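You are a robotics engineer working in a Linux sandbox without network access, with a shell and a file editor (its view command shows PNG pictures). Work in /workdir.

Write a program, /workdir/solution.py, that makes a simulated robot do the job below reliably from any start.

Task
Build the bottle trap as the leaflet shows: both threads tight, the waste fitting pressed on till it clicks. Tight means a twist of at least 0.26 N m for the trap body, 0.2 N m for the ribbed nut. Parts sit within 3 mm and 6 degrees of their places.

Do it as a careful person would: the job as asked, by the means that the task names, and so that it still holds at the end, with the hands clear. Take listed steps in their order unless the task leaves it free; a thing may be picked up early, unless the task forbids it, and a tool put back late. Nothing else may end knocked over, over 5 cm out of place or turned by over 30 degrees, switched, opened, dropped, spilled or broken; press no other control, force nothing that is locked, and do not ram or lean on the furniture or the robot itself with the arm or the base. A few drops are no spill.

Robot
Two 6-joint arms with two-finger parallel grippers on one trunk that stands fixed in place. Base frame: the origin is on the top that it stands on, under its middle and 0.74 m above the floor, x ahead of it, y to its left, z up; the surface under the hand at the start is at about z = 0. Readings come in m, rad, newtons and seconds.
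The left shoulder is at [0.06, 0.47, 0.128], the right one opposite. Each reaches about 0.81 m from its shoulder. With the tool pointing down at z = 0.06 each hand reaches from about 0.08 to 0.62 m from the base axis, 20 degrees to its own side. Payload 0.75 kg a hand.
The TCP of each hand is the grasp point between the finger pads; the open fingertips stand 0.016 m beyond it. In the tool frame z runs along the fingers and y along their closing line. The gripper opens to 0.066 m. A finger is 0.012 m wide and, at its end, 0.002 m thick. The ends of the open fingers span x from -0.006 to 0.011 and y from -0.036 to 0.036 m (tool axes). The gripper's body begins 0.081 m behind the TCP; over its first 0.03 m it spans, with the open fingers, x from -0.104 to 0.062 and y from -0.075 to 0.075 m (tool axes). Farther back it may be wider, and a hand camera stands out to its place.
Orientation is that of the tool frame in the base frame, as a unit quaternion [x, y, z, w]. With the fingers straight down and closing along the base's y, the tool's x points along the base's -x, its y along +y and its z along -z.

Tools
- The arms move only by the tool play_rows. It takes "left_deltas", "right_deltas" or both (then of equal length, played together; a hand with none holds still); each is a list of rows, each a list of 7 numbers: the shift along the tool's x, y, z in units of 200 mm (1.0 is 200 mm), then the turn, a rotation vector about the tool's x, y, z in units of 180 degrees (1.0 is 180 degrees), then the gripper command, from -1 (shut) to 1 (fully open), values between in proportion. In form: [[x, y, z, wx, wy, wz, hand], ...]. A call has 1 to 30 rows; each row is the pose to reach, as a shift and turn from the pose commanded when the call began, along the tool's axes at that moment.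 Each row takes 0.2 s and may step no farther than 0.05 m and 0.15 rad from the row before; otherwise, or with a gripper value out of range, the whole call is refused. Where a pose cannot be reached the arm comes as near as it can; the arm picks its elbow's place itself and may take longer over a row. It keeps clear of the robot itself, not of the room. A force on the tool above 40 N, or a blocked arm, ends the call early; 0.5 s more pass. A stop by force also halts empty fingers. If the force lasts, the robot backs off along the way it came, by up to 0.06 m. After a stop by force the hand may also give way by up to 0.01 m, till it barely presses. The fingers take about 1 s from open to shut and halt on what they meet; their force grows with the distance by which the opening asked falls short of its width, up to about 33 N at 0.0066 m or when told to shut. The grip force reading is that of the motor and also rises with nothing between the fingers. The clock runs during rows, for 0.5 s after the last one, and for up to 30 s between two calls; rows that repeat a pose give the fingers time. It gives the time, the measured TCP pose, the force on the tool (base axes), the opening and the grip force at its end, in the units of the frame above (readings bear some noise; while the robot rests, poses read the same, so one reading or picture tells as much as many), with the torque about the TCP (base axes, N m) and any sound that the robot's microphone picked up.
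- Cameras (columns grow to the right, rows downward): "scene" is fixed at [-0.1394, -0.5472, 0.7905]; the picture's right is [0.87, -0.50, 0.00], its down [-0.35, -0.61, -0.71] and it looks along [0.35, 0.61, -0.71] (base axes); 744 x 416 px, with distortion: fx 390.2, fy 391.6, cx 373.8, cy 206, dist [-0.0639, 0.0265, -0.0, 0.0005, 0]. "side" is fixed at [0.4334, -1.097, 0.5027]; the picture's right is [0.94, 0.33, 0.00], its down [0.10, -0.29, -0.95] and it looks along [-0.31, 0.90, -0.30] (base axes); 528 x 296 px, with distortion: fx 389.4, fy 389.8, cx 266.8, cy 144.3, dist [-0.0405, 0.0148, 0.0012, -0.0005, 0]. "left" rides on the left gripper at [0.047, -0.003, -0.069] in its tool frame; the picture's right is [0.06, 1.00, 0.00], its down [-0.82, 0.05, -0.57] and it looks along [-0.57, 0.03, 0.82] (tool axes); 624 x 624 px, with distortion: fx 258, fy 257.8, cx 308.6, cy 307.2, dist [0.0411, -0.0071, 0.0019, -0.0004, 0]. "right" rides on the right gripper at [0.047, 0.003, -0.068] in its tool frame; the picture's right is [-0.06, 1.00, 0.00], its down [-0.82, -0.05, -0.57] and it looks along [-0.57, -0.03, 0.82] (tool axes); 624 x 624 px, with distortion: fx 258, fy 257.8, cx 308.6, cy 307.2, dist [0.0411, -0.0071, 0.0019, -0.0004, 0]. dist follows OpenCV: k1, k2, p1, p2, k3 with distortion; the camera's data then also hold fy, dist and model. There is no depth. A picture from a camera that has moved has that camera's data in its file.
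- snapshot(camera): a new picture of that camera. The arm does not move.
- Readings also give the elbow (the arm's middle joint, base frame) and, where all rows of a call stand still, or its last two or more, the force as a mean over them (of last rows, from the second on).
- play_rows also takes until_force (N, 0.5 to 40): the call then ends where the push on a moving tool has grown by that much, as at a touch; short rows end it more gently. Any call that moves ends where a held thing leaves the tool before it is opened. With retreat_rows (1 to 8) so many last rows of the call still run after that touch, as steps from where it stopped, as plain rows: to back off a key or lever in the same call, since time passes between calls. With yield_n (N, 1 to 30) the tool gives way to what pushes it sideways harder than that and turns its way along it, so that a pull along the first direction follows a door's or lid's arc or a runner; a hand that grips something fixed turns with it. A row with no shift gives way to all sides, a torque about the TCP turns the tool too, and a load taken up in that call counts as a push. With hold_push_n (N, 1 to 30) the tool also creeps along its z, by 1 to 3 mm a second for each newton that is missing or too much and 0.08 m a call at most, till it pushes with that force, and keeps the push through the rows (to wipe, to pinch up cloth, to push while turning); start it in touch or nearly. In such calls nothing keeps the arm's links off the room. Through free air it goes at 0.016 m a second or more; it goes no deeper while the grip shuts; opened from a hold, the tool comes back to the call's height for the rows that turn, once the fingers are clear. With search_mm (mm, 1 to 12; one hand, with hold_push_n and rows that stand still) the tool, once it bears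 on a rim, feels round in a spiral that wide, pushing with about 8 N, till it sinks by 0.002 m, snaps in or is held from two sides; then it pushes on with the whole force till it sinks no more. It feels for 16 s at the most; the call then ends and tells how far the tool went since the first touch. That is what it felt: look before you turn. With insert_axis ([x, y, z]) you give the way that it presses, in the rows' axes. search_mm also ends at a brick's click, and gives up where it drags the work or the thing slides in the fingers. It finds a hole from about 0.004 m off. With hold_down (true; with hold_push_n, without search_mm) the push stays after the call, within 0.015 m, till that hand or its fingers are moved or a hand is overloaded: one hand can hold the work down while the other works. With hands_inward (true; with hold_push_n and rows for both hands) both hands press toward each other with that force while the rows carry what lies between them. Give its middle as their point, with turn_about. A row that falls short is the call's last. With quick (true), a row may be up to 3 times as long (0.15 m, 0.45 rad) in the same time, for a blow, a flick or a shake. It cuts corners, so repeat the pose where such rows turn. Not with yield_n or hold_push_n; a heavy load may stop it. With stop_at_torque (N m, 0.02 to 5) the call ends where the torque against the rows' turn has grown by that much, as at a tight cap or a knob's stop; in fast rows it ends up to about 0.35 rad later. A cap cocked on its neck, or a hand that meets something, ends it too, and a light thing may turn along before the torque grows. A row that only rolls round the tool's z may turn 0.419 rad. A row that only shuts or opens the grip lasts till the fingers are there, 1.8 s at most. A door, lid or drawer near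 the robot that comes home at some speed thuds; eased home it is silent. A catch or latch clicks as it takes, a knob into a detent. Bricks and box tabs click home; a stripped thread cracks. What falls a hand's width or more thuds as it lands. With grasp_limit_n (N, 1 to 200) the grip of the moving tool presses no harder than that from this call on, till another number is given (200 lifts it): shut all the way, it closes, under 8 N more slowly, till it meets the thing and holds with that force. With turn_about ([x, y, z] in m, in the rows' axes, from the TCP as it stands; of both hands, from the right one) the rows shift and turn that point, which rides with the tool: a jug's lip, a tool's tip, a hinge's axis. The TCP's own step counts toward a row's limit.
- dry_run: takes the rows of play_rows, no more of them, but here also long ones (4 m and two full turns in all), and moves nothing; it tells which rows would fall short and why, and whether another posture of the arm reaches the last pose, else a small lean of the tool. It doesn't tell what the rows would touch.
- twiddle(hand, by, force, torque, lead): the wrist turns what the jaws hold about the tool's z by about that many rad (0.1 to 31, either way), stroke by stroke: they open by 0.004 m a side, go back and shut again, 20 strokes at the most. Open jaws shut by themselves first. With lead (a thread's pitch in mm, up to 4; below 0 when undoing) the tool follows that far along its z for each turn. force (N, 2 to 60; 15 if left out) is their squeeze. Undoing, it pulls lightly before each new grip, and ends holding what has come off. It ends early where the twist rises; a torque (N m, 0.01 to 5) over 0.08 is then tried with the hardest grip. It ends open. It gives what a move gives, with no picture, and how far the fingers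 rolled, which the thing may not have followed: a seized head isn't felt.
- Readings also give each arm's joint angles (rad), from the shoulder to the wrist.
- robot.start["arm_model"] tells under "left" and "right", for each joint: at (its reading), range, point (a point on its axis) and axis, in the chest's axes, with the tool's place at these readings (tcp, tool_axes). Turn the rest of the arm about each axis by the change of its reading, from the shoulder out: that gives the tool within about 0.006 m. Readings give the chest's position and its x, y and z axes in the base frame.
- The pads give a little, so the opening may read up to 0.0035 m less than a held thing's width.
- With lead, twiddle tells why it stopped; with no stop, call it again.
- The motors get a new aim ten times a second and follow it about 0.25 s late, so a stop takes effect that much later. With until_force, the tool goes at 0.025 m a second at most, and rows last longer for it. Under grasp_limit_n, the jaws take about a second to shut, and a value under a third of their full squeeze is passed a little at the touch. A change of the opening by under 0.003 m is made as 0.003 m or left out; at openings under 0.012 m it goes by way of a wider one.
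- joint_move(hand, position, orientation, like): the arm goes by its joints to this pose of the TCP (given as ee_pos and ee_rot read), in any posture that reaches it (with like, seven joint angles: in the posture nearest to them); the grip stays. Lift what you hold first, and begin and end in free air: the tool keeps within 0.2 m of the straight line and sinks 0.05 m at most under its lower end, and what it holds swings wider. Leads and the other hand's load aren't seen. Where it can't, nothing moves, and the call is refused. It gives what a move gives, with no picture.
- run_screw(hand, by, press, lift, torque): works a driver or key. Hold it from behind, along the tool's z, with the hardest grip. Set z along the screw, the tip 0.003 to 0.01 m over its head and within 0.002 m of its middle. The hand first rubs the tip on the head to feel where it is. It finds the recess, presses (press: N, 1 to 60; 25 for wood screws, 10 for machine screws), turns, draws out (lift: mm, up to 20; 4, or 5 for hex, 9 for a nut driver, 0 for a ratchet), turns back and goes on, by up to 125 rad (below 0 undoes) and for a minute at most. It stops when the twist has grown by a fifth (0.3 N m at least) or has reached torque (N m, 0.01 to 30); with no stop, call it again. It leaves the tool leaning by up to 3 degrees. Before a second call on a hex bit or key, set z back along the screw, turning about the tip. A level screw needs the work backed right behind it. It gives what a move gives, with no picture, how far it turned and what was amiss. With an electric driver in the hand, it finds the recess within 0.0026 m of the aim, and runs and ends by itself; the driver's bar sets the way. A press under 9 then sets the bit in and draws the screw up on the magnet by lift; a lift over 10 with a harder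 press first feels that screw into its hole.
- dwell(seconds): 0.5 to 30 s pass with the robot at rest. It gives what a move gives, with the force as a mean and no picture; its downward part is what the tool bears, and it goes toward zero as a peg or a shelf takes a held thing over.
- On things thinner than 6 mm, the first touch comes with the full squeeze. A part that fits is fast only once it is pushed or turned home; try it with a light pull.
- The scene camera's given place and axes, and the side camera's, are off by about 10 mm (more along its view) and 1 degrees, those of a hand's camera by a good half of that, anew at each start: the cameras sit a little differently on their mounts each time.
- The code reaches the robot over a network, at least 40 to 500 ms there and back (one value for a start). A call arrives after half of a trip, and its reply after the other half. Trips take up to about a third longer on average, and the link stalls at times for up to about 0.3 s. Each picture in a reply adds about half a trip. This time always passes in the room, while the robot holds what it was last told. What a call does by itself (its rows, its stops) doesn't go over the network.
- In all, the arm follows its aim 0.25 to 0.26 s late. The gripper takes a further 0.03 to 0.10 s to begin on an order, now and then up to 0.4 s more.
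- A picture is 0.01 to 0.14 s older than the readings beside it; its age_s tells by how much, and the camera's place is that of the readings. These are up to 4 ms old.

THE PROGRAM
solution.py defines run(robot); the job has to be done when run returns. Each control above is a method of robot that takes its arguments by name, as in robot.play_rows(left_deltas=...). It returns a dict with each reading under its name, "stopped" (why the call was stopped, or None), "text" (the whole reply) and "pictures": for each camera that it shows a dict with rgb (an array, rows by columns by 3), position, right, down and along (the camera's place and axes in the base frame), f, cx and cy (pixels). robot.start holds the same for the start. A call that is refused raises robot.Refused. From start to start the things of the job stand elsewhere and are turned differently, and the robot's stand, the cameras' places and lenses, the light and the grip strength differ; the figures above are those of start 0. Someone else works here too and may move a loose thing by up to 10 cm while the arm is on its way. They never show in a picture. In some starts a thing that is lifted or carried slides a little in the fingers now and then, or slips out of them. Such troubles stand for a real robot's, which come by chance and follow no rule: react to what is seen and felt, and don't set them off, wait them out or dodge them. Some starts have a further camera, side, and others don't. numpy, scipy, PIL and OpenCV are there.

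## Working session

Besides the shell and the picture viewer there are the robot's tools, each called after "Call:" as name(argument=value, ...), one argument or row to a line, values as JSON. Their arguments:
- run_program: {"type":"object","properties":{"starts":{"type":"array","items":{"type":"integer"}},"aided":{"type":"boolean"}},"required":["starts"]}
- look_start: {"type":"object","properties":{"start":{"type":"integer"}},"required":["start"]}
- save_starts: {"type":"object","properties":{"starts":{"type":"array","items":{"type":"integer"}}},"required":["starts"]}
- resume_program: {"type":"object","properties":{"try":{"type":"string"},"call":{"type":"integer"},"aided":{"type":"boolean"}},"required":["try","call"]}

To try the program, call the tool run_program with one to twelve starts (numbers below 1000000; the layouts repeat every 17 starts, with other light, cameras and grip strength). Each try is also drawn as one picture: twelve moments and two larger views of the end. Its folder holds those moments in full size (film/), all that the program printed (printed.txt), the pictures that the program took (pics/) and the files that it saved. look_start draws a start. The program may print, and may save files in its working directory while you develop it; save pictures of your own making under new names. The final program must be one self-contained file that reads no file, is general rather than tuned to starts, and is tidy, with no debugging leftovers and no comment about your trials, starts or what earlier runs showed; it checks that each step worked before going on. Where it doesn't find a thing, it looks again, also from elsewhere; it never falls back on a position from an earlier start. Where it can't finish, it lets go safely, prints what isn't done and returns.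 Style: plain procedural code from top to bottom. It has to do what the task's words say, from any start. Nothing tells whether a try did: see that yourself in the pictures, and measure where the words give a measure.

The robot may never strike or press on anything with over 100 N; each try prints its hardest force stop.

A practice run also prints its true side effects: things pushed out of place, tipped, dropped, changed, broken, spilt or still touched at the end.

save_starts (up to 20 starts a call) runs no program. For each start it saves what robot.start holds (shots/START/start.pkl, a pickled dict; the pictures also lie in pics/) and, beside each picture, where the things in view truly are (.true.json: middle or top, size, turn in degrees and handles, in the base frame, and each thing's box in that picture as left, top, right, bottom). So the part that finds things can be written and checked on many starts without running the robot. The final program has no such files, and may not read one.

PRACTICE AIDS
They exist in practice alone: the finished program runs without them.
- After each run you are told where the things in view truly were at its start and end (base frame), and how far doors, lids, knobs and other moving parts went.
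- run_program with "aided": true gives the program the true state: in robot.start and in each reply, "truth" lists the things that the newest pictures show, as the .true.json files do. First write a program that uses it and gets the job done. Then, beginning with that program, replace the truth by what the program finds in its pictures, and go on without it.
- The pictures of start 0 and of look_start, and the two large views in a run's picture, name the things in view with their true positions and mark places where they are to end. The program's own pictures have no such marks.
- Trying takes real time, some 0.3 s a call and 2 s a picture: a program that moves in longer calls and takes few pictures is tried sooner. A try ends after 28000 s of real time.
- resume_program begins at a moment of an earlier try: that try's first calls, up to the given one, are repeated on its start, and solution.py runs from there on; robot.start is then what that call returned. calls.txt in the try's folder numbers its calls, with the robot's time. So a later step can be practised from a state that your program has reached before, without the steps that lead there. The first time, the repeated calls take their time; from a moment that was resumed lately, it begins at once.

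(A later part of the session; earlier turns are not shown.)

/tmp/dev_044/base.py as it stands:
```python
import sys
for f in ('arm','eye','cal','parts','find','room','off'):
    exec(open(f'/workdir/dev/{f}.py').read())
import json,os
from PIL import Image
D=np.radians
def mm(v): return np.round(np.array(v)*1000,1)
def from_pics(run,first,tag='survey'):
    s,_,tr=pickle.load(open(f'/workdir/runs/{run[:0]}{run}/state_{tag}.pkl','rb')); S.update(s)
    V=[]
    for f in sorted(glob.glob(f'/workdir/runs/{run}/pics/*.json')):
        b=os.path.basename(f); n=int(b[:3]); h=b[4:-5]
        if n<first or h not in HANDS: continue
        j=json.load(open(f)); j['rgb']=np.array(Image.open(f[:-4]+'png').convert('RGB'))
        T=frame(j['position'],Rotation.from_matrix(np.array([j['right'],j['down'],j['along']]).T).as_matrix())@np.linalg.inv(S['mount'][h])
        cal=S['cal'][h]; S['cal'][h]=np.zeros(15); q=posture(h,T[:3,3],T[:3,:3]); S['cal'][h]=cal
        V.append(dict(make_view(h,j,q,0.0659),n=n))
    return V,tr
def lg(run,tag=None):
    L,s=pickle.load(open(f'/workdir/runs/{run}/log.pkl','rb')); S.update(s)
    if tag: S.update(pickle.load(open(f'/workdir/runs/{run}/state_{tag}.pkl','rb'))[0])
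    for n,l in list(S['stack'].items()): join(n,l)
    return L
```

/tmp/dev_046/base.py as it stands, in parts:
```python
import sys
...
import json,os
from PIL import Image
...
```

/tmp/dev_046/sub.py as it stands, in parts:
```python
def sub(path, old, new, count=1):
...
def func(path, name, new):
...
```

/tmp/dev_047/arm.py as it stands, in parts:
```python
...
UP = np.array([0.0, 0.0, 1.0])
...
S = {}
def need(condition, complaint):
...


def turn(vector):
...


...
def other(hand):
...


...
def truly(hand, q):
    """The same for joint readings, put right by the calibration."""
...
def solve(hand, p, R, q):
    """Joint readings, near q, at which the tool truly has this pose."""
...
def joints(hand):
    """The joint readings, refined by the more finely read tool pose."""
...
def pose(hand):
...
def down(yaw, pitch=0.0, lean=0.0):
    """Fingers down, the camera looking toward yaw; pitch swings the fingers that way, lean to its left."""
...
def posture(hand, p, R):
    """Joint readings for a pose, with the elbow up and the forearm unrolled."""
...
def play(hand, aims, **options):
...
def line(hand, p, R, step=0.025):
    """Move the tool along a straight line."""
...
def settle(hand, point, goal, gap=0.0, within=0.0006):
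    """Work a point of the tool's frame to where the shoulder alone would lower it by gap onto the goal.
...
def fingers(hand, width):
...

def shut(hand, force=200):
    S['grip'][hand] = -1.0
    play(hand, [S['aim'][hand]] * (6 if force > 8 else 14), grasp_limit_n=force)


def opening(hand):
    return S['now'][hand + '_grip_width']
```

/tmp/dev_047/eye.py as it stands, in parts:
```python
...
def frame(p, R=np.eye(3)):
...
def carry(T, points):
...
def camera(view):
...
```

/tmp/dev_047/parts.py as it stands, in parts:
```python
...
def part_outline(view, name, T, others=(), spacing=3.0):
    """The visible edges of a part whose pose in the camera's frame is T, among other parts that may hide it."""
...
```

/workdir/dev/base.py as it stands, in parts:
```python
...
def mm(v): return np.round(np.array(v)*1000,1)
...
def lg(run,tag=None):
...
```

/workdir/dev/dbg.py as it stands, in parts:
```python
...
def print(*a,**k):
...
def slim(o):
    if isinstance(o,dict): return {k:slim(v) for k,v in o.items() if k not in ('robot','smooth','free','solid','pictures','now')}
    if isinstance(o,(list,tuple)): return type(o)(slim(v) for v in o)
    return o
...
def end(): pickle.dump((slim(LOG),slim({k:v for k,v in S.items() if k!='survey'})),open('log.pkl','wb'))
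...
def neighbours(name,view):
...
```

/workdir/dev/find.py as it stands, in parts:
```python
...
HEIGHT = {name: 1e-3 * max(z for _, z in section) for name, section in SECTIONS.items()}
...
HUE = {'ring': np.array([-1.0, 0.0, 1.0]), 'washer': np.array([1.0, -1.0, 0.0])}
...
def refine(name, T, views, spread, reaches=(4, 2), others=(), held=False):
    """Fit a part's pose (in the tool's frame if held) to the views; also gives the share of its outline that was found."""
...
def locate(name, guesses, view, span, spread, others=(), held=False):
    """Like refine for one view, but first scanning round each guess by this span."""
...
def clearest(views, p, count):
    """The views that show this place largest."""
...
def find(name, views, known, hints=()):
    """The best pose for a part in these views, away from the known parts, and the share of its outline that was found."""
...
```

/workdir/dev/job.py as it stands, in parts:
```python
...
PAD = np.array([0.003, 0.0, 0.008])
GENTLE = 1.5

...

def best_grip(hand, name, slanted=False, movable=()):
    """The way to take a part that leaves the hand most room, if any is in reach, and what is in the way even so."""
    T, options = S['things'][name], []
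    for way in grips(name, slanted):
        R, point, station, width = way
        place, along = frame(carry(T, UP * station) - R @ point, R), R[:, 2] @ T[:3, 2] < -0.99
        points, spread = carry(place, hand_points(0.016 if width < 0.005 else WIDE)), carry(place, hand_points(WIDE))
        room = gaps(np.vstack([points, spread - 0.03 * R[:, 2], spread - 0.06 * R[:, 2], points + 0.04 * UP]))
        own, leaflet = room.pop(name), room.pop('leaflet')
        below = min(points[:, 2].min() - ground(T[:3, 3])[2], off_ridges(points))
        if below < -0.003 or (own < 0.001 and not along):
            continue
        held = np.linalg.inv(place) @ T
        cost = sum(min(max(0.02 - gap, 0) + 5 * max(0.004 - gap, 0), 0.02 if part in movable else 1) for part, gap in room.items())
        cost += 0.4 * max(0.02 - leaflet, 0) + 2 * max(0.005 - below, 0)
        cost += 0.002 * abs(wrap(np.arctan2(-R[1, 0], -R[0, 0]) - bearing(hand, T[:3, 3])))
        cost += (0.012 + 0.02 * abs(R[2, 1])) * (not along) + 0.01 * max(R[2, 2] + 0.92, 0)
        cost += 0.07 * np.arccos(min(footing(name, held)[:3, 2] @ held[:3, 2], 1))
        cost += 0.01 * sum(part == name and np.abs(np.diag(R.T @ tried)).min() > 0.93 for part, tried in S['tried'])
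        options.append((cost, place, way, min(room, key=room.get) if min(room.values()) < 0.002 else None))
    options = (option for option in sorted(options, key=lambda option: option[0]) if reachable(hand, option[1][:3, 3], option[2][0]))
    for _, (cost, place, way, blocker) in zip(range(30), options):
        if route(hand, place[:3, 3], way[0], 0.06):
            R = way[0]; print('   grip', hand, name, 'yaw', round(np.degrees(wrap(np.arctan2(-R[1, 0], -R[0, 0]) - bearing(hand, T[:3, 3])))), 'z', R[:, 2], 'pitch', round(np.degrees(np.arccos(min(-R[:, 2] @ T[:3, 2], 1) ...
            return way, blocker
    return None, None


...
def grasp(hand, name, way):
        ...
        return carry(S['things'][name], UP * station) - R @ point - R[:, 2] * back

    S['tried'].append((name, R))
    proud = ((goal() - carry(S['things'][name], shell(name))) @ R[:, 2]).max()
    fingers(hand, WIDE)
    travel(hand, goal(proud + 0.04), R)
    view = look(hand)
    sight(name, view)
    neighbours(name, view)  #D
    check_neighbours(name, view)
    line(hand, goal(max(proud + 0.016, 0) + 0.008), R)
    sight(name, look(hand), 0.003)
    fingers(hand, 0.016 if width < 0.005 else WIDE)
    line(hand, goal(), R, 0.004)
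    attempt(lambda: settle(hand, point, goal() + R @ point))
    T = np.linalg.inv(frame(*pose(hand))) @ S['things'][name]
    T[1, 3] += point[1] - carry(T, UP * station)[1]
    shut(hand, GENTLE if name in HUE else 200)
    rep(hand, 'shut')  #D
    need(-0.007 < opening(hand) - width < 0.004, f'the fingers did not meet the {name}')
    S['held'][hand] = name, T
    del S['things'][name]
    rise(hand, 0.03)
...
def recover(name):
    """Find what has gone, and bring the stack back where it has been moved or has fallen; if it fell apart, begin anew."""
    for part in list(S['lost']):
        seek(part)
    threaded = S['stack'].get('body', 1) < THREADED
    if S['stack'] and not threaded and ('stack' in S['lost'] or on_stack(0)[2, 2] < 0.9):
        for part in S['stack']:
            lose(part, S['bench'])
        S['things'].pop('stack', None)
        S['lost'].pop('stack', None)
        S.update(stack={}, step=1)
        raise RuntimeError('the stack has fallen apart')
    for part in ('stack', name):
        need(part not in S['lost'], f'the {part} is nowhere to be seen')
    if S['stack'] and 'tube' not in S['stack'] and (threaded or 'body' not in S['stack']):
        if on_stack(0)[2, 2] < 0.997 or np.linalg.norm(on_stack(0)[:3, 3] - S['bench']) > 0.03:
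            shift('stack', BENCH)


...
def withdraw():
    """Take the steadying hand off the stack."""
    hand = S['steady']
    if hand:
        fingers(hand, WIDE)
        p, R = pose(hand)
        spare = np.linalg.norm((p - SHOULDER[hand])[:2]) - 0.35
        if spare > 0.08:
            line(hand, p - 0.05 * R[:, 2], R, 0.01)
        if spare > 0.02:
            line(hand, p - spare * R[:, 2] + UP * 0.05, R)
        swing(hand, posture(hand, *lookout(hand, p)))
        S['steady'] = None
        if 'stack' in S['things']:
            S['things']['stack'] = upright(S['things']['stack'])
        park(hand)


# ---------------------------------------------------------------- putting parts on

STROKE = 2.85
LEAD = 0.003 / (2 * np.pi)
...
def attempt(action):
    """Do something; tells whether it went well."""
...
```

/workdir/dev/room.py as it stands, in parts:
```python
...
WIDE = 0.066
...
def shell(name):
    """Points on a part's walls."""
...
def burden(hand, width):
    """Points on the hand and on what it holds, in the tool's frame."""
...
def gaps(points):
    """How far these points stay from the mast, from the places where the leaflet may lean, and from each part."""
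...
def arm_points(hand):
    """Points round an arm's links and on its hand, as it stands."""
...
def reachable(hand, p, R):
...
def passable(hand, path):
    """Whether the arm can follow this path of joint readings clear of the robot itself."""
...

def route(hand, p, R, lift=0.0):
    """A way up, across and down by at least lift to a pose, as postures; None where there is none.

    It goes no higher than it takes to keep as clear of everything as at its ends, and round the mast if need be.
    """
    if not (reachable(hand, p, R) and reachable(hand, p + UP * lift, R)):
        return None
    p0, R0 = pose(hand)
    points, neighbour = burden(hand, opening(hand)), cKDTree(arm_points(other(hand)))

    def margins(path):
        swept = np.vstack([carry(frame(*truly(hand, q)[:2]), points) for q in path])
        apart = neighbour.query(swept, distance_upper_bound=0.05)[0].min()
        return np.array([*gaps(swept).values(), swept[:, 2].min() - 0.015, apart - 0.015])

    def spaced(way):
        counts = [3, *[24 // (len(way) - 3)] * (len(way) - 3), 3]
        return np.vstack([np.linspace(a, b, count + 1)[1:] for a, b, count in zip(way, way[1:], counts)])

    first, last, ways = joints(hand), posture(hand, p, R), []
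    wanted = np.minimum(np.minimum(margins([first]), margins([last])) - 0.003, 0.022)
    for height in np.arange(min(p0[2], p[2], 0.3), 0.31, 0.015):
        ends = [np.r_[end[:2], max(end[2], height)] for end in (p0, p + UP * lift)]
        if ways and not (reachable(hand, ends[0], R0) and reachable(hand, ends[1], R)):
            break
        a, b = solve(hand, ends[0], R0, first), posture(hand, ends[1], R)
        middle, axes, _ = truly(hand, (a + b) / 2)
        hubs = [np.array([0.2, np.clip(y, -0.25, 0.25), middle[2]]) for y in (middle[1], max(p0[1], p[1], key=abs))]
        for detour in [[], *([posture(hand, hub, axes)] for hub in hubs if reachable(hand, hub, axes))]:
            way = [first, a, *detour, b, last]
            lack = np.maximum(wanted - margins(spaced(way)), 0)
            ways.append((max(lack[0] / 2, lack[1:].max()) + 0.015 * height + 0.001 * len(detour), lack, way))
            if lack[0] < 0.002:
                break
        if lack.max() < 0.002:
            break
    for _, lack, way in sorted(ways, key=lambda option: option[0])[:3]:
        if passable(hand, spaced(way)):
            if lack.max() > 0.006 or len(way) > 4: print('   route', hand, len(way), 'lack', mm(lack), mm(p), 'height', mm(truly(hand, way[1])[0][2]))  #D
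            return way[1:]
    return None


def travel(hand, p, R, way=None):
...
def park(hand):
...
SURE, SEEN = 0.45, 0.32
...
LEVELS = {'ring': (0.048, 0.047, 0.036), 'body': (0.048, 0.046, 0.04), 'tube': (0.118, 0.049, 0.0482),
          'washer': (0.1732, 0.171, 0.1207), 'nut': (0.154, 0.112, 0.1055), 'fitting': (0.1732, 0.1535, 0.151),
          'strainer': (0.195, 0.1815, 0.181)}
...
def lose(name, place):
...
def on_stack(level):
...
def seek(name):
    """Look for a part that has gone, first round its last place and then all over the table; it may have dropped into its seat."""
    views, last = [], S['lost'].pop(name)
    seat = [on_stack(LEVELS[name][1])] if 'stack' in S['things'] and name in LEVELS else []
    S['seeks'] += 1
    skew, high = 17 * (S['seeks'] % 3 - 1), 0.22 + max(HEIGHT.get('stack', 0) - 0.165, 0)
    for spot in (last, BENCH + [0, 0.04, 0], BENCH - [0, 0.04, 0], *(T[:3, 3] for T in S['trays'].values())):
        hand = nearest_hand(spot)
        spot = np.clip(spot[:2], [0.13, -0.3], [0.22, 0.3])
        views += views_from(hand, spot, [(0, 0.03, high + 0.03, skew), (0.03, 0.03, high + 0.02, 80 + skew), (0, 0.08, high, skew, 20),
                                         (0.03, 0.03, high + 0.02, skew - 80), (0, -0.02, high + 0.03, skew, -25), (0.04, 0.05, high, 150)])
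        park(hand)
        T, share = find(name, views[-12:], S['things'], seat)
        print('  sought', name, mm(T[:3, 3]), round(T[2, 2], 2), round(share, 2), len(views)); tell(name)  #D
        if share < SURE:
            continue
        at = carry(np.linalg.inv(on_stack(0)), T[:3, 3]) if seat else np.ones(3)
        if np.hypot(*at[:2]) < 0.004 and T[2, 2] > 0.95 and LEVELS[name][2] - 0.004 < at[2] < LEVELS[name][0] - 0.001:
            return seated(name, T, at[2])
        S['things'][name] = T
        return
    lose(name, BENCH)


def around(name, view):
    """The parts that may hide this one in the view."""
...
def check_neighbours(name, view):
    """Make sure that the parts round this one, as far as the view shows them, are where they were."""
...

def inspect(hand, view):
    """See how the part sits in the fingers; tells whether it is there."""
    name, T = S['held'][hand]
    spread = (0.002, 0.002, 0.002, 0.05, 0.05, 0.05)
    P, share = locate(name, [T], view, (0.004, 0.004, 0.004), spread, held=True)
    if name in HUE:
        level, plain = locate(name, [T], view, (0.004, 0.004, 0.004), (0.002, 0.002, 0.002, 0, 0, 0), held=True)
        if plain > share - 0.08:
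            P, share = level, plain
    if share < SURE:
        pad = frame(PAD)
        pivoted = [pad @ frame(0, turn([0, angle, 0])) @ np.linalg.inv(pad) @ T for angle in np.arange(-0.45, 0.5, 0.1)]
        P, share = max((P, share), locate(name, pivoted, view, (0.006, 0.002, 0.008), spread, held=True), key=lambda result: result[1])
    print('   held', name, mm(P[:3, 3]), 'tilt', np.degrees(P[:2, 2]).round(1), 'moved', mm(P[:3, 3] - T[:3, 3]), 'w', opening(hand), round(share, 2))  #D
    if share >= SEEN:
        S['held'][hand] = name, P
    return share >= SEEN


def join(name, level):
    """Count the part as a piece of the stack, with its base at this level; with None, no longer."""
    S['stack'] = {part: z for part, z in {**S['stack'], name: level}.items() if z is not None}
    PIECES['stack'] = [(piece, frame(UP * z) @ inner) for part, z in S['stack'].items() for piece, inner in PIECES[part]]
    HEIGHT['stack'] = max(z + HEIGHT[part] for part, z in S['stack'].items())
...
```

View /tmp/a.png

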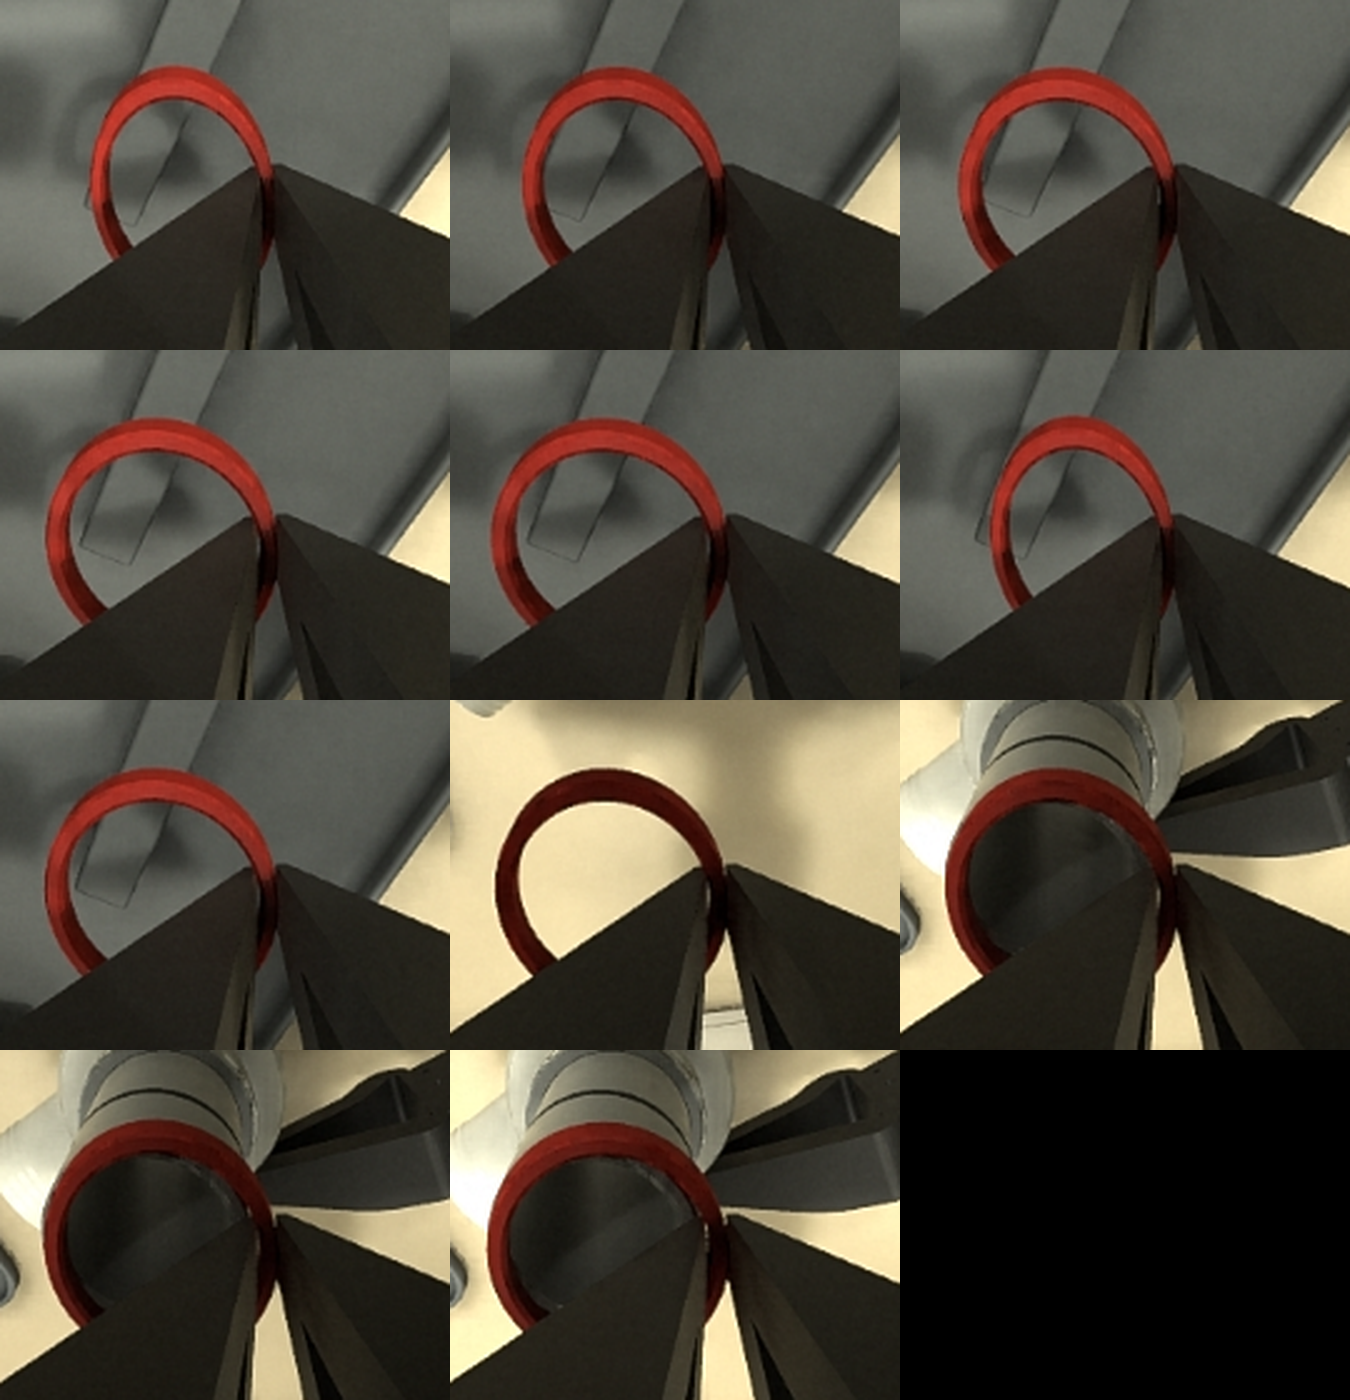

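```bash
cat > /tmp/t3.py <<'EOF'
exec(open('/workdir/dev/base.py').read()); exec(open('/workdir/dev/job.py').read())
L=lg('047_start36')
for v in L:
    if v['hand']=='right' and v['width']<0.005:
        T=frame([0.0035,-0.0178,0.0185],down(0)); best=[]
        for sy in np.arange(0.72,1.01,0.02):
            for k in (0,0.5,1):
                A=frame([0.0035*(-k*(1-sy)),0,0],np.diag([1+k*(1-sy),sy,1]))
                P,s=locate('washer',[A@T],v,(0.001,0.0,0.001),(0.001,0.0003,0.001,0,0,0),held=True)
                best.append((s,sy,k,mm((np.linalg.inv(A)@P)[:3,3]-T[:3,3])))
        best.sort(key=lambda b:-b[0])
        print(v['n'],v['width'],[(round(s,2),round(sy,2),k,list(map(float,d))) for s,sy,k,d in best[:3]],[t['size'] for k,t in v['truth'].items() if k.endswith('washer')])
EOF
python3 /tmp/t3.py | sed 's/np.float64//g'
```

```text
392 0.0015 [(0.69, (0.72), 0, [-0.5, 0.4, 1.3]), (0.48, (0.74), 0, [-0.0, 0.3, 0.7]), (0.47, (0.76), 0, [0.4, 0.2, 0.0])] [[0.039, 0.039, 0.006]]
396 0.0022 [(0.77, (0.76), 0, [-0.1, 0.1, 0.7]), (0.77, (0.78), 0, [-0.6, 0.3, 1.7]), (0.75, (0.74), 0, [0.6, -0.1, -1.4])] [[0.039, 0.039, 0.006]]
400 0.0026 [(0.78, (0.82), 0, [-0.3, 0.2, 0.9]), (0.78, (0.8), 0, [0.4, 0.1, -1.1]), (0.72, (0.78), 0, [0.8, -0.4, -2.0])] [[0.039, 0.039, 0.006]]
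404 0.003 [(0.76, (0.86), 0, [-0.1, 0.0, 0.3]), (0.75, (0.88), 0, [-0.6, 0.3, 1.6]), (0.74, (0.84), 0, [0.6, -0.1, -1.6])] [[0.039, 0.039, 0.006]]
408 0.0031 [(0.76, (0.9), 0, [-0.6, 0.3, 1.7]), (0.76, (0.88), 0, [-0.1, 0.1, 0.4]), (0.75, (0.86), 0, [0.5, -0.1, -1.4])] [[0.039, 0.039, 0.006]]
412 0.0015 [(0.68, (0.72), 0, [-0.4, 0.4, 1.3]), (0.57, (0.76), 0, [-0.2, 0.4, 1.3]), (0.56, (0.74), 0, [0.1, 0.2, 0.4])] [[0.039, 0.039, 0.006]]
416 0.003 [(0.76, (0.88), 0, [-0.4, 0.2, 1.3]), (0.74, (0.86), 0, [0.3, 0.1, -0.8]), (0.73, (0.84), 0, [0.7, -0.2, -1.8])] [[0.039, 0.039, 0.006]]
423 0.003 [(0.74, (0.88), 0, [-0.5, 0.2, 1.5]), (0.73, (0.86), 0, [0.1, 0.0, -0.3]), (0.69, (0.84), 0, [0.7, -0.2, -1.6])] [[0.039, 0.039, 0.006]]
429 0.0031 [(0.73, (0.88), 0, [-0.5, 0.2, 1.4]), (0.71, (0.86), 0, [0.2, 0.2, -0.5]), (0.67, (0.84), 0, [0.6, -0.2, -1.6])] [[0.039, 0.039, 0.006]]
434 0.0031 [(0.62, (0.88), 0, [-0.0, -0.0, -0.2]), (0.61, (0.9), 0, [-0.4, 0.2, 0.6]), (0.58, (0.92), 0, [-1.0, 0.4, 1.4])] [[0.039, 0.039, 0.006]]
439 0.0033 [(0.66, (0.9), 0, [-0.2, 0.1, -0.7]), (0.65, (0.92), 0, [-0.9, 0.1, 0.9]), (0.65, (0.92), 0.5, [-1.4, 0.2, 1.1])] [[0.039, 0.039, 0.006]]
```

```bash
cd /workdir/runs/048_start36; grep -n "joint_move\|refused\|Refused" calls.txt | cut -c1-250 | tail -5; sed -n 545,560p calls.txt | cut -c1-200
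```

```text
1:1 0.8 s joint_move
3:3 4.6 s joint_move
499:499 798.5 s joint_move
512:512 819.6 s joint_move
545 867.0 s dry_run
546 867.7 s dry_run
547 869.4 s dry_run
```

```bash
cd /workdir/dev; cat > /tmp/ed4.py <<'EOF'
from sub import *
func('arm.py','shut','''
def shut(hand, force=200):
    """Shut the fingers; a light squeeze is asked for twice, since the first touch on a thin wall comes harder."""
    S['grip'][hand] = -1.0
    for rows, limit in [(6, force)] if force > 8 else [(12, 2 * force), (8, force)]:
        play(hand, [S['aim'][hand]] * rows, grasp_limit_n=limit)
''')
func('room.py','route','''
def route(hand, p, R, lift=0.0):
    """A way up, across and down by at least lift to a pose, as postures; None where there is none.

    It goes no higher than it takes to pass clear of the parts, and round the mast if need be.
    """
    if not (reachable(hand, p, R) and reachable(hand, p + UP * lift, R)):
        return None
    p0, R0 = pose(hand)
    points, neighbour = burden(hand, opening(hand)), cKDTree(arm_points(other(hand)))

    def margins(path):
        swept = np.vstack([carry(frame(*truly(hand, q)[:2]), points) for q in path])
        apart = neighbour.query(swept, distance_upper_bound=0.05)[0].min()
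        return np.array([swept[:, 2].min() - 0.015, apart - 0.015, *gaps(swept).values()])

    def across(way):
        return np.vstack([np.linspace(a, b, 24 // (len(way) - 1) + 1)[:-1] for a, b in zip(way, way[1:])] + way[-1:])

    first, last, ways = joints(hand), posture(hand, p, R), []
    wanted = np.minimum(np.minimum(margins([first]), margins([last])) - 0.003, 0.022)
    wanted[4:] = 0.018
    a, b = first, posture(hand, p + UP * lift, R)
    for height in np.arange(min(p0[2], p[2], 0.3), 0.31, 0.015):
        ends = [np.r_[end[:2], max(end[2], height)] for end in (p0, p + UP * lift)]
        higher = solve(hand, ends[0], R0, a)
        if np.abs(higher - a).max() < 0.3 and np.linalg.norm(truly(hand, higher)[0] - ends[0]) < 1e-4:
            a = higher
        if reachable(hand, ends[1], R):
            b = posture(hand, ends[1], R)
        middle, axes, _ = truly(hand, (a + b) / 2)
        hubs = [np.array([0.2, np.clip(y, -0.25, 0.25), middle[2]]) for y in (middle[1], max(p0[1], p[1], key=abs))]
        for detour in [[], *([posture(hand, hub, axes)] for hub in hubs if reachable(hand, hub, axes))]:
            way = [a, *detour, b]
            lack = np.maximum(wanted - margins(across(way)), 0) * np.where(np.arange(len(wanted)) == 2, 0.5, 1)
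            ways.append((lack.max() + 0.015 * height + 0.001 * len(detour), lack, way))
            if lack[2] < 0.001:
                break
        if lack.max() < 0.002:
            break
    for _, lack, way in sorted(ways, key=lambda option: option[0])[:3]:
        if passable(hand, [(first + way[0]) / 2, *across(way), (way[-1] + last) / 2, last]):
            if lack.max() > 0.006: print('   route', hand, len(way), 'lack', mm(lack), mm(p), 'height', mm(truly(hand, way[0])[0][2]))  #D
            return [*way, last]
    return None
''')
func('room.py','check_neighbours','''
def missing(views, but=None):
    """The parts that should show in these views and don't; they count as lost from now on."""
    gone = []
    for name, T in S['things'].items():
        view = clearest(views, carry(T, UP * HEIGHT[name] / 2), 1)[0]
        eye, others = np.linalg.inv(camera(view)), around(name, view)
        if name == but or (name == 'stack' and S['steady']) or np.linalg.norm(carry(eye, T[:3, 3])) > 0.35:
            continue
        if len(part_outline(view, name, eye @ T, [(part, eye @ P) for part, P in others])[1]) > 60:
            share = refine(name, T, [view], (0.002, 0.002, 0.001, 0, 0, 0), others=others)[1]
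            if share < 0.4: print('   doubt', name, round(share, 2))  #D
            if share < 0.2:
                gone.append(name)
    for name in gone:
        lose(name, S['things'][name][:3, 3])
    return gone
''')
func('room.py','inspect','''
def inspect(hand, view):
    """See how the part sits in the fingers, which squeeze a rubber ring's wall and make it oval; tells whether it is there."""
    name, T = S['held'][hand]
    shapes, span, spread = [T], (0.004, 0.004, 0.004), (0.002, 0.002, 0.002, 0.05, 0.05, 0.05)
    if name in HUE:
        shapes = [np.diag([1, squeeze, 1, 1]) @ T for squeeze in np.arange(1.0, 0.69, -0.02)]
        span, spread = (0.003, 0, 0), (0.002, 0.0003, 0.0005, 0, 0, 0)
    P, share = locate(name, shapes, view, span, spread, held=True)
    if share < SURE + 0.1:
        pivots = [frame(PAD) @ frame(0, turn([0, angle, 0])) @ frame(-PAD) for angle in np.arange(-0.45, 0.5, 0.1)]
        slid, more = locate(name, [pivot @ shape for pivot in pivots for shape in shapes[::2]], view,
                            (0.006, span[1] / 2, 0.003 if name in HUE else 0.008), (*spread[:4], 0.05, spread[5]), held=True)
        if more > share + 0.1:
            P, share = slid, more
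    if name in HUE:
        print('   squeeze', round(np.linalg.norm(P[1, :3]), 2), end='')  #D
        P[1] = T[1]
    print('   held', name, mm(P[:3, 3]), 'tilt', np.degrees(P[:2, 2]).round(1), 'moved', mm(P[:3, 3] - T[:3, 3]), 'w', opening(hand), round(share, 2))  #D
    if share >= SEEN:
        S['held'][hand] = name, P
    return share >= SEEN
''')
sub('room.py','''        park(hand)
        T, share = find(name, views[-12:], S['things'], seat)
''','''        park(hand)
        if views:
            missing(views)
        seat = [on_stack(LEVELS[name][1])] if 'stack' in S['things'] and name in LEVELS else []
        T, share = find(name, views[-12:], S['things'], seat)
''')
sub('room.py','''    seat = [on_stack(LEVELS[name][1])] if 'stack' in S['things'] and name in LEVELS else []
    S['seeks']''','''    S['seeks']''')
sub('job.py','''    neighbours(name, view)  #D
    check_neighbours(name, view)
''','''    need(not missing([view], name), f'something beside the {name} has been moved')
''')
sub('job.py','''def best_grip(''','''def approach(name, way, margin=None):
    """Where the TCP takes a part in this way; with a margin, where the fingertips are still that far from the part."""
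    T, (R, point, station, _) = S['things'][name], way
    p = carry(T, UP * station) - R @ point
    if margin is None:
        return p
    return p - R[:, 2] * (max(((p - carry(T, shell(name))) @ R[:, 2]).max() + 0.016, 0) + margin)


def best_grip(''')
sub('job.py','''        R, point, station, width = way
        place, along = frame(carry(T, UP * station) - R @ point, R), R[:, 2] @ T[:3, 2] < -0.99
''','''        R, width = way[0], way[3]
        place, along = frame(approach(name, way), R), R[:, 2] @ T[:3, 2] < -0.99
''')
sub('job.py','''        if route(hand, place[:3, 3], way[0], 0.06):
''','''        if route(hand, place[:3, 3], way[0], 0.04) and route(hand, approach(name, way, 0.024), way[0]):
''')
sub('job.py','''    R, point, station, width = way

    def goal(back=0.0):
        return carry(S['things'][name], UP * station) - R @ point - R[:, 2] * back

    S['tried'].append((name, R))
    proud = ((goal() - carry(S['things'][name], shell(name))) @ R[:, 2]).max()
    fingers(hand, WIDE)
    travel(hand, goal(proud + 0.04), R)
''','''    R, point, station, width = way
    S['tried'].append((name, R))
    fingers(hand, WIDE)
    travel(hand, approach(name, way, 0.024), R)
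''')
sub('job.py','goal(max(proud + 0.016, 0) + 0.008)','approach(name, way, 0.008)')
sub('job.py','line(hand, goal(), R, 0.004)','line(hand, approach(name, way), R, 0.004)')
sub('job.py','attempt(lambda: settle(hand, point, goal() + R @ point))','settle(hand, point, carry(S[\'things\'][name], UP * station))')
sub('job.py','''    for part in list(S['lost']):
        seek(part)
    threaded''','''    sought = set()
    while set(S['lost']) - sought:
        part = min(set(S['lost']) - sought, key=lambda part: part != 'stack')
        sought.add(part)
        seek(part)
    threaded''')
sub('job.py','''    if S['stack'] and 'tube' not in S['stack'] and (threaded or 'body' not in S['stack']):
''','''    if S['stack'] and not S['steady'] and 'nut' not in S['stack'] and (threaded or 'body' not in S['stack']):
''')
sub('job.py','GENTLE = 1.5','GENTLE = 1.0')
sub('dbg.py',"if k not in ('robot',","if k not in ('watch','robot',")
EOF
PYTHONPATH=. python3 /tmp/ed4.py; ./mk.sh e1
cat > /tmp/t3.py <<'EOF'
exec(open('/workdir/dev/base.py').read()); exec(open('/workdir/dev/job.py').read())
L=lg('047_start36')
def opening(h): return 0
for v in L:
    if v['hand']=='right' and v['width']<0.005:
        for d in (0,0.003):
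            T=frame([0.0035+d,-0.0178,0.0185-d],down(0)); S['held']={'right':('washer',T)}; t=time.process_time(); inspect('right',v)
print(time.process_time()-t)
EOF
python3 /tmp/t3.py
```

```text
   squeeze 0.7   held washer [  3.5 -17.8  18.7] tilt [0. 0.] moved [-0.   0.   0.2] w 0 0.75
   squeeze 0.7   held washer [  4.3 -17.8  15.7] tilt [0. 0.] moved [-2.2  0.   0.2] w 0 0.64
   squeeze 0.76   held washer [  3.5 -17.8  18.6] tilt [0. 0.] moved [0.  0.  0.1] w 0 0.77
   squeeze 0.74   held washer [  4.5 -17.8  15.7] tilt [0. 0.] moved [-2.   0.   0.2] w 0 0.75
   squeeze 0.82   held washer [  3.4 -17.8  18.8] tilt [0. 0.] moved [-0.1  0.   0.3] w 0 0.79
   squeeze 0.8   held washer [  4.4 -17.8  15.8] tilt [0. 0.] moved [-2.1  0.   0.3] w 0 0.76
   squeeze 0.86   held washer [  3.5 -17.8  18.5] tilt [0. 0.] moved [0. 0. 0.] w 0 0.76
   squeeze 0.84   held washer [  4.5 -17.8  15.7] tilt [0. 0.] moved [-2.   0.   0.2] w 0 0.73
   squeeze 0.88   held washer [  3.5 -17.8  18.6] tilt [0. 0.] moved [-0.   0.   0.1] w 0 0.76
   squeeze 0.86   held washer [  4.4 -17.8  15.8] tilt [0. 0.] moved [-2.1  0.   0.3] w 0 0.72
   squeeze 0.7   held washer [  3.5 -17.8  18.8] tilt [0. 0.] moved [-0.   0.   0.3] w 0 0.75
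   squeeze 0.7   held washer [  4.4 -17.8  15.8] tilt [0. 0.] moved [-2.1  0.   0.3] w 0 0.64
   squeeze 0.86   held washer [  3.6 -17.8  18.4] tilt [0. 0.] moved [ 0.1  0.  -0.1] w 0 0.75
   squeeze 0.84   held washer [  4.6 -17.8  15.6] tilt [0. 0.] moved [-1.9  0.   0.1] w 0 0.72
   squeeze 0.86   held washer [  3.6 -17.8  18.5] tilt [0. 0.] moved [0.1 0.  0. ] w 0 0.72
   squeeze 0.84   held washer [  4.6 -17.8  15.7] tilt [0. 0.] moved [-1.9  0.   0.2] w 0 0.69
   squeeze 0.86   held washer [  3.5 -17.8  18.5] tilt [0. 0.] moved [ 0.  0. -0.] w 0 0.7
   squeeze 0.86   held washer [  4.5 -17.8  15.5] tilt [0. 0.] moved [-2.  0.  0.] w 0 0.62
   squeeze 0.88   held washer [  3.2 -17.8  18.7] tilt [0. 0.] moved [-0.3  0.   0.2] w 0 0.6
   squeeze 0.88   held washer [  4.1 -17.8  15.8] tilt [0. 0.] moved [-2.4  0.   0.3] w 0 0.58
   squeeze 0.9   held washer [  3.  -17.8  18.4] tilt [0. 0.] moved [-0.5  0.  -0.1] w 0 0.64
   squeeze 0.88   held washer [  4.1 -17.8  15.7] tilt [0. 0.] moved [-2.4  0.   0.2] w 0 0.62
0.09924956500000004
```

Call:
resume_program(
  try="046_start36",
  call=367,
  aided=true,
)

```text
start 36: the program ran to its end; ended at 1622 s after 576 calls; force stops 0; side effects: none; picture: runs/049_start36/film.png
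truly, at the start (base frame, m): sediment cup middle [0.132, 0.015, 0.024], turned -74.0 degrees; sealing ring middle [0.088, 0.186, 0.014], turned -62.0 degrees; dip tube middle [0.011, 0.236, 0.067], turned -120.0 degrees; rubber washer middle [0.054, -0.191, 0.015], turned -81.0 degrees; waste strainer middle [0.192, -0.26, 0.021], turned -81.0 degrees; trap body middle [0.16, 0.254, 0.043], turned -62.0 degrees; ribbed nut middle [0.044, -0.303, 0.017], turned 54.0 degrees; waste fitting middle [0.152, -0.178, 0.027], turned -46.0 degrees; waste parts tray middle [0.13, -0.224, 0.007], turned -81.0 degrees; trap parts tray middle [0.15, 0.219, 0.009], turned -62.0 degrees; trap leaflet middle [0.477, -0.008, 0.133], turned -97.0 degrees
truly, at the end (base frame, m): sediment cup middle [0.158, 0.003, 0.024], turned -66.0 degrees; sealing ring middle [0.158, 0.002, 0.038], turned 2.0 degrees; dip tube middle [0.158, 0.002, 0.111], turned -6.0 degrees; rubber washer middle [0.118, 0.144, 0.007], turned 173.0 degrees; waste strainer middle [0.192, -0.26, 0.021], turned -81.0 degrees; trap body middle [0.162, -0.01, 0.079], turned -72.0 degrees; ribbed nut middle [0.044, -0.303, 0.017], turned 54.0 degrees; waste fitting middle [0.152, -0.178, 0.027], turned -46.0 degrees; waste parts tray middle [0.13, -0.224, 0.007], turned -81.0 degrees; trap parts tray middle [0.15, 0.219, 0.009], turned -62.0 degrees
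Trouble: the washer is not home
Trouble: row 3 steps farther than a row can; nothing moved
Trouble: the right hand cannot get at the washer
Trouble: the right hand cannot get at the washer
Trouble: the right hand cannot get at the washer
Trouble: the right hand cannot get at the washer
Not done: the washer, the ribbed nut, the waste fitting, the strainer, the last check
cpu 123
```

```bash
cd /workdir/runs/; cd $(ls -d 0*/ | tail -1); pwd; cut -c1-170 log.txt | grep -v "TRUTH tube\|near \[\|TRUTH cup" | head -110
```

```text
/workdir/runs/049_start36
   grip right washer yaw 0 z [ 0.  0. -1.] pitch 0 cost 4.2 None
   side [166.    1.9  -1. ] moved [ 0.5 -0.1 -0.8] tilt [-0.1 -0.2] 0.82 room 15.0
   side miss [-1.1  0.2 -0.2]
#380 611s steady left p [165.7   1.6  83.1] z [ 12.8 -55.8] q5 -0.03 F [1.1, -3.1, -0.1] T [0.29, 0.1, -0.03] w 0.0522 g 32.4
   grip right washer yaw 0 z [ 0.  0. -1.] pitch 0 cost 4.2 None
   sight washer [  62.1 -193.5   11.9] moved [ 0.6 -0.2 -0.3] tilt [0. 0.] 0.84
   sight washer [  62.  -193.5   11.8] moved [-0.1  0.  -0. ] tilt [0. 0.] 0.81
#394 631s shut right p [  44.1 -190.6   30. ] z [-0. -0.] q5 0.03 F [-0.8, -0.3, 6.6] T [0.02, -0.02, 0.03] w 0.002 g 12.8
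   squeeze 0.78   held washer [  3.5 -17.8  19.2] tilt [-0.2  0. ] moved [0.2 0.  0.3] w 0.002 0.67
   squeeze 0.78   held washer [  3.3 -17.8  19.5] tilt [-0.2  0. ] moved [-0.2  0.   0.3] w 0.0019 0.67
   sight stack [165.8   2.1  -0.4] moved [ 0.2  0.  -0.1] tilt [ 0.1 -0.2] 0.65
   TRUTH washer [0.158, 0.004, 0.18] yaw 175.0 tilt 1 [0.177, 0.183] 
   wriggle [0, -1.2] [ 0.  -1.2] 3.2
   TRUTH washer [0.159, 0.005, 0.181] yaw 175.0 tilt 1 [0.177, 0.184] 
   wriggle [0.9, -0.3] [ 0.6 -1.2] -2.2
   TRUTH washer [0.158, 0.005, 0.176] yaw 175.0 tilt 2 [0.172, 0.18] 
   wriggle [0.4, 0.7] [0.8 0.7] -1.9
   TRUTH washer [0.158, 0.003, 0.176] yaw 175.0 tilt 3 [0.172, 0.18] 
   wriggle [-0.7, 0.5] [-0.9  0.7] -1.6
   TRUTH washer [0.159, 0.003, 0.176] yaw 175.0 tilt 2 [0.172, 0.18] 
   wriggle [-0.7, -0.6] [-0.4 -1.3] -1.8
   TRUTH washer [0.159, 0.005, 0.176] yaw 175.0 tilt 2 [0.172, 0.18] 
   wriggle [0, -1.0] [-0.4 -0.8] -2.4
   TRUTH washer [0.159, 0.004, 0.176] yaw 175.0 tilt 3 [0.171, 0.18] 
   wriggle [-0.9, -0.3] [-0.5 -0.7] -2.3
   TRUTH washer [0.159, 0.004, 0.176] yaw 175.0 tilt 3 [0.172, 0.18] 
   wriggle [-0.4, 0.7] [0.1 0. ] -2.5
   TRUTH washer [0.158, 0.004, 0.176] yaw 175.0 tilt 3 [0.172, 0.18] 
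   wriggle [0.7, 0.5] [1.1 1. ] -2.3
   TRUTH washer [0.157, 0.003, 0.176] yaw 175.0 tilt 3 [0.172, 0.18] 
   wriggle [0.3, -0.3] [1.2 0. ] -2.0
   TRUTH washer [0.157, 0.004, 0.176] yaw 175.0 tilt 3 [0.172, 0.18] 
   wriggle [0, 0.9] [0.6 0. ] -2.1
   TRUTH washer [0.158, 0.004, 0.176] yaw 175.0 tilt 2 [0.172, 0.18] 
   wriggle [0, 0.4] [0.2 0.1] -1.8
   TRUTH washer [0.158, 0.003, 0.176] yaw 175.0 tilt 2 [0.172, 0.18] 
   sight stack [166.    2.2  -0.4] moved [0.3 0.1 0. ] tilt [-0.1 -0.2] 0.66
   gauge washer [165.8   2.  117.4] moved [-0.1  0.3 -2.9] 0.63 False
   TRUTH washer [0.159, 0.006, 0.17] yaw 174.0 tilt 33 [0.156, 0.183] 
   sight stack [165.8   2.2  -0.4] moved [-0.3 -0.  -0. ] tilt [-0.  -0.3] 0.62
   gauge washer [165.5   1.3 120. ] moved [-0.2 -0.2 -0.3] 0.59 False
   TRUTH washer [0.159, 0.006, 0.17] yaw 174.0 tilt 33 [0.156, 0.183] 
   sight stack [165.7   2.   -0.5] moved [-0.  -0.2 -0.1] tilt [ 0.1 -0.2] 0.61
   gauge washer [166.1   1.7 117.1] moved [ 0.2  0.1 -3.1] 0.62 False
   TRUTH washer [0.159, 0.006, 0.17] yaw 174.0 tilt 33 [0.156, 0.183] 
Trouble: the washer is not home
      at <lambda> > drop_in > confirm call 456
  sought washer [165.7   2.5 166.3] 0.84 0.79 5
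   TRUTH washer [0.159, 0.006, 0.17] yaw 174.0 tilt 33 [0.156, 0.183] 
   grip right washer yaw 6 z [-0.005 -0.043 -0.999] pitch 30 cost 35.6 None
   sight washer [165.5   3.  165.9] moved [-0.2  0.5 -0.4] tilt [ 3.1 30.8] 0.7
   sight washer [165.9   3.  166. ] moved [ 0.4 -0.   0.1] tilt [ 3.2 30.7] 0.68
#501 792s shut right p [166.7   8.9 182.3] z [-0.6 -2.1] q5 -0.13 F [3.8, 14.7, 6.6] T [-0.32, -0.02, 0.01] w 0.0386 g 2.7
   place washer [125. 140.   4.] 0 cost -3.7
Trouble: row 3 steps farther than a row can; nothing moved
      at <lambda> > drop_in > bring > make_ready > shift > set_down > travel > line > follow > play > call > call > call > _answer call 506
   place washer [125. 140.   4.] 0 cost -4.0
   grip left washer yaw -21 z [ 0.  0. -1.] pitch 0 cost 5.3 None
   sight washer [126.1 137.9   3.8] moved [ 0.2 -0.3 -0.2] tilt [0. 0.] 0.77
   sight washer [126.2 137.8   3.7] moved [ 0.2 -0.1 -0.1] tilt [0. 0.] 0.76
#535 855s shut left p [107.9 137.3  22.5] z [0.1 0. ] q5 0.28 F [0.1, -3.1, 0.4] T [0.19, -0.02, 0.0] w 0.0022 g 12.9
   squeeze 0.76   held washer [ 2.7 17.8 18.3] tilt [ 0. -0.] moved [-1.1  0.  -0.1] w 0.0022 0.63
   place washer [125. 140.   4.] -20 cost -2.7
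   squeeze 0.76   held washer [ 2.7 17.8 18.2] tilt [ 0. -0.] moved [-0.   0.  -0.1] w 0.0022 0.63
   grip left washer yaw -21 z [ 0.  0. -1.] pitch 0 cost 5.3 None
   sight washer [124.7 142.1   3.8] moved [-0.5  0.5 -0.2] tilt [0. 0.] 0.77
   sight washer [124.7 141.9   3.7] moved [ 0.  -0.2 -0.1] tilt [0. 0.] 0.77
#566 914s shut left p [107.  142.2  21.8] z [-0.2  0.1] q5 0.28 F [-0.4, 0.5, 4.6] T [-0.26, -0.02, 0.04] w 0.0032 g 3.9
   squeeze 0.9   held washer [ 2.3 17.8 18.6] tilt [0. 0.] moved [-0.8  0.   0.2] w 0.0032 0.66
   place washer [125. 140.   4.] -20 cost -2.7
   squeeze 0.9   held washer [ 2.3 17.8 18.7] tilt [0. 0.] moved [-0.   0.   0.1] w 0.0032 0.68
   grip left washer yaw -21 z [ 0.  0. -1.] pitch 0 cost 5.3 None
   sight washer [125.  142.    3.9] moved [-0.4  0.4 -0.1] tilt [0. 0.] 0.76
   sight washer [125.1 141.9   3.6] moved [ 0.1 -0.1 -0.2] tilt [0. 0.] 0.75
#595 967s shut left p [106.7 141.   22.6] z [ 0.  -0.1] q5 0.28 F [-0.6, -0.2, -0.1] T [0.08, -0.08, -0.02] w 0.0032 g 3.6
   squeeze 0.9   held washer [ 2.5 17.7 18.7] tilt [0.1 0.2] moved [-1.   0.   0.3] w 0.0032 0.66
   place washer [125. 140.   4.] -20 cost -2.7
   squeeze 0.9   held washer [ 2.4 17.7 19. ] tilt [0.1 0.2] moved [-0.1  0.   0.3] w 0.0032 0.72
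   side [166.7   1.8  -1.1] moved [ 1.  -0.2 -0.6] tilt [-0.2 -0.2] 0.81 room 15.0
   side miss [ 0.  -0.3 -1.9]
#620 1016s steady left p [166.5  -0.5  84. ] z [ -5.2 -57.1] q5 -0.21 F [-0.1, 1.0, 0.4] T [-0.35, 0.04, 0.02] w 0.0518 g 32.5
Trouble: the right hand cannot get at the washer
      at <lambda> > drop_in > bring > grasp > need call 621
   grip left washer yaw -21 z [-0.  0. -1.] pitch 0 cost 5.3 None
   sight washer [125.2 142.9   3.7] moved [-0.1  0.8 -0.3] tilt [0. 0.] 0.77
   sight washer [125.  142.7   3.7] moved [-0.2 -0.2 -0.1] tilt [0. 0.] 0.78
#646 1068s shut left p [107.4 141.7  23.4] z [-0.  -0.1] q5 0.29 F [0.1, -2.3, -1.2] T [0.14, -0.05, -0.05] w 0.0032 g 3.4
   squeeze 0.9   held washer [ 2.7 17.8 19.9] tilt [-0.  0.] moved [-1.3  0.   0.4] w 0.0032 0.67
   place washer [125. 140.   4.] -20 cost -2.7
   squeeze 0.9   held washer [ 2.6 17.8 20.2] tilt [-0.  0.] moved [-0.1  0.   0.2] w 0.0032 0.68
   grip left washer yaw -21 z [-0.  0. -1.] pitch 0 cost 5.3 None
   sight washer [124.9 143.4   3.8] moved [-0.8  0.7 -0.2] tilt [0. 0.] 0.75
   sight washer [125.  143.2   3.6] moved [ 0.  -0.1 -0.2] tilt [0. 0.] 0.75
#675 1119s shut left p [107.7 142.5  21.8] z [ 0.2 -0.1] q5 0.28 F [1.6, -2.8, 0.1] T [0.34, -0.04, -0.07] w 0.0032 g 3.7
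   squeeze 0.88   held washer [ 2.8 17.8 17.8] tilt [0.2 0.1] moved [-0.1  0.  -0.2] w 0.0032 0.66
   place washer [125. 140.   4.] -20 cost -2.7
   squeeze 0.88   held washer [ 2.8 17.8 17.7] tilt [0.2 0.1] moved [ 0.   0.  -0.1] w 0.0032 0.72
   grip left washer yaw -21 z [ 0.  0. -1.] pitch 0 cost 5.3 None
   sight washer [133.6 147.    4. ] moved [ 8.3  5.7 -0. ] tilt [0. 0.] 0.45
   sight washer [136.3 147.9   3.8] moved [ 2.8  0.8 -0.2] tilt [0. 0.] 0.76
#704 1172s shut left p [117.8 147.2  23. ] z [0.3 0.1] q5 0.31 F [1.0, 0.3, -0.2] T [-0.25, -0.03, 0.01] w 0.0035 g 2.0
   squeeze 0.94   held washer [ 2.5 17.7 18.8] tilt [0.1 0.2] moved [-1.2  0.   0.3] w 0.0035 0.67
   place washer [125. 140.   4.] -20 cost -2.7
   squeeze 0.94   held washer [ 2.5 17.7 19. ] tilt [0.1 0.2] moved [-0.1  0.   0.2] w 0.0035 0.67
   side [166.9   1.3  -1. ] moved [ 1.2 -0.7 -0.6] tilt [-0.2 -0.1] 0.81 room 15.0
   side miss [-0.2  0.2  0.4]
#729 1219s steady left p [166.5   1.3  83.8] z [ -4.9 -57.1] q5 -0.2 F [0.3, 1.5, -0.3] T [-0.4, 0.08, 0.06] w 0.0524 g 32.7
Trouble: the right hand cannot get at the washer
      at <lambda> > drop_in > bring > grasp > need call 730
   grip left washer yaw -21 z [ 0.  0. -1.] pitch 0 cost 5.3 None
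```

```bash
cd /workdir/runs/; grep -n -A32 "CHECKPOINT 4" 044_start23/log.txt | cut -c1-170 | grep -v "near \["; grep -l "washer" 04[0-5]*/log.txt 03*/log.txt 2>/dev/null | head -30; grep "TRUTH tube" 049_start36/log.txt | sed -n 1,4p; grep -n "washer" /tmp/dev_046/job.py ../dev/old/*.py | cut -c1-200 | head -20
```

```text
   TRUTH tube [0.158, 0.003, 0.111] yaw -6.0 tilt 0 [0.048, 0.173] 
   TRUTH tube [0.158, 0.003, 0.111] yaw -6.0 tilt 0 [0.048, 0.173] 
   TRUTH tube [0.158, 0.003, 0.111] yaw -6.0 tilt 0 [0.048, 0.173] 
   TRUTH tube [0.158, 0.003, 0.111] yaw -6.0 tilt 0 [0.048, 0.173] 
/tmp/dev_046/job.py:11:         'washer': (0.017, 0.003), 'nut': (0.02, 0.049), 'fitting': (0.044, 0.056), 'strainer': (0.027, 0.013)}
/tmp/dev_046/job.py:101:    fingers(hand, {'ring': 0.014, 'washer': 0.014, 'strainer': 0.025}.get(name, WIDE))
/tmp/dev_046/job.py:203:          'washer': (0.1732, 0.172, 0.1207), 'nut': (0.154, 0.112, 0.1055), 'fitting': (0.1732, 0.1535, 0.151),
/tmp/dev_046/job.py:423:    sides = [S['things'][name][1, 3] for name in ('washer', 'nut', 'fitting', 'strainer') if name in S['things']]
/tmp/dev_046/job.py:499:         ('the trap body', screw_on_body), ('the dip tube', lambda: drop_in('tube')), ('the washer', lambda: drop_in('washer')),
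../dev/old/find.py:8:HUE = {'ring': np.array([-1.0, 0.0, 1.0]), 'washer': np.array([1.0, -1.0, 0.0])}
../dev/old/parts.py:13:    'washer': [(16.9, 0), (19.3, 0), (19.5, 6), (16.5, 6)],
../dev/old/room.py:79:    for name in ('ring', 'washer', 'nut', 'cup', 'tube', 'fitting', 'body', 'strainer'):grep: 044_start23/log.txt: No such file or directory
```

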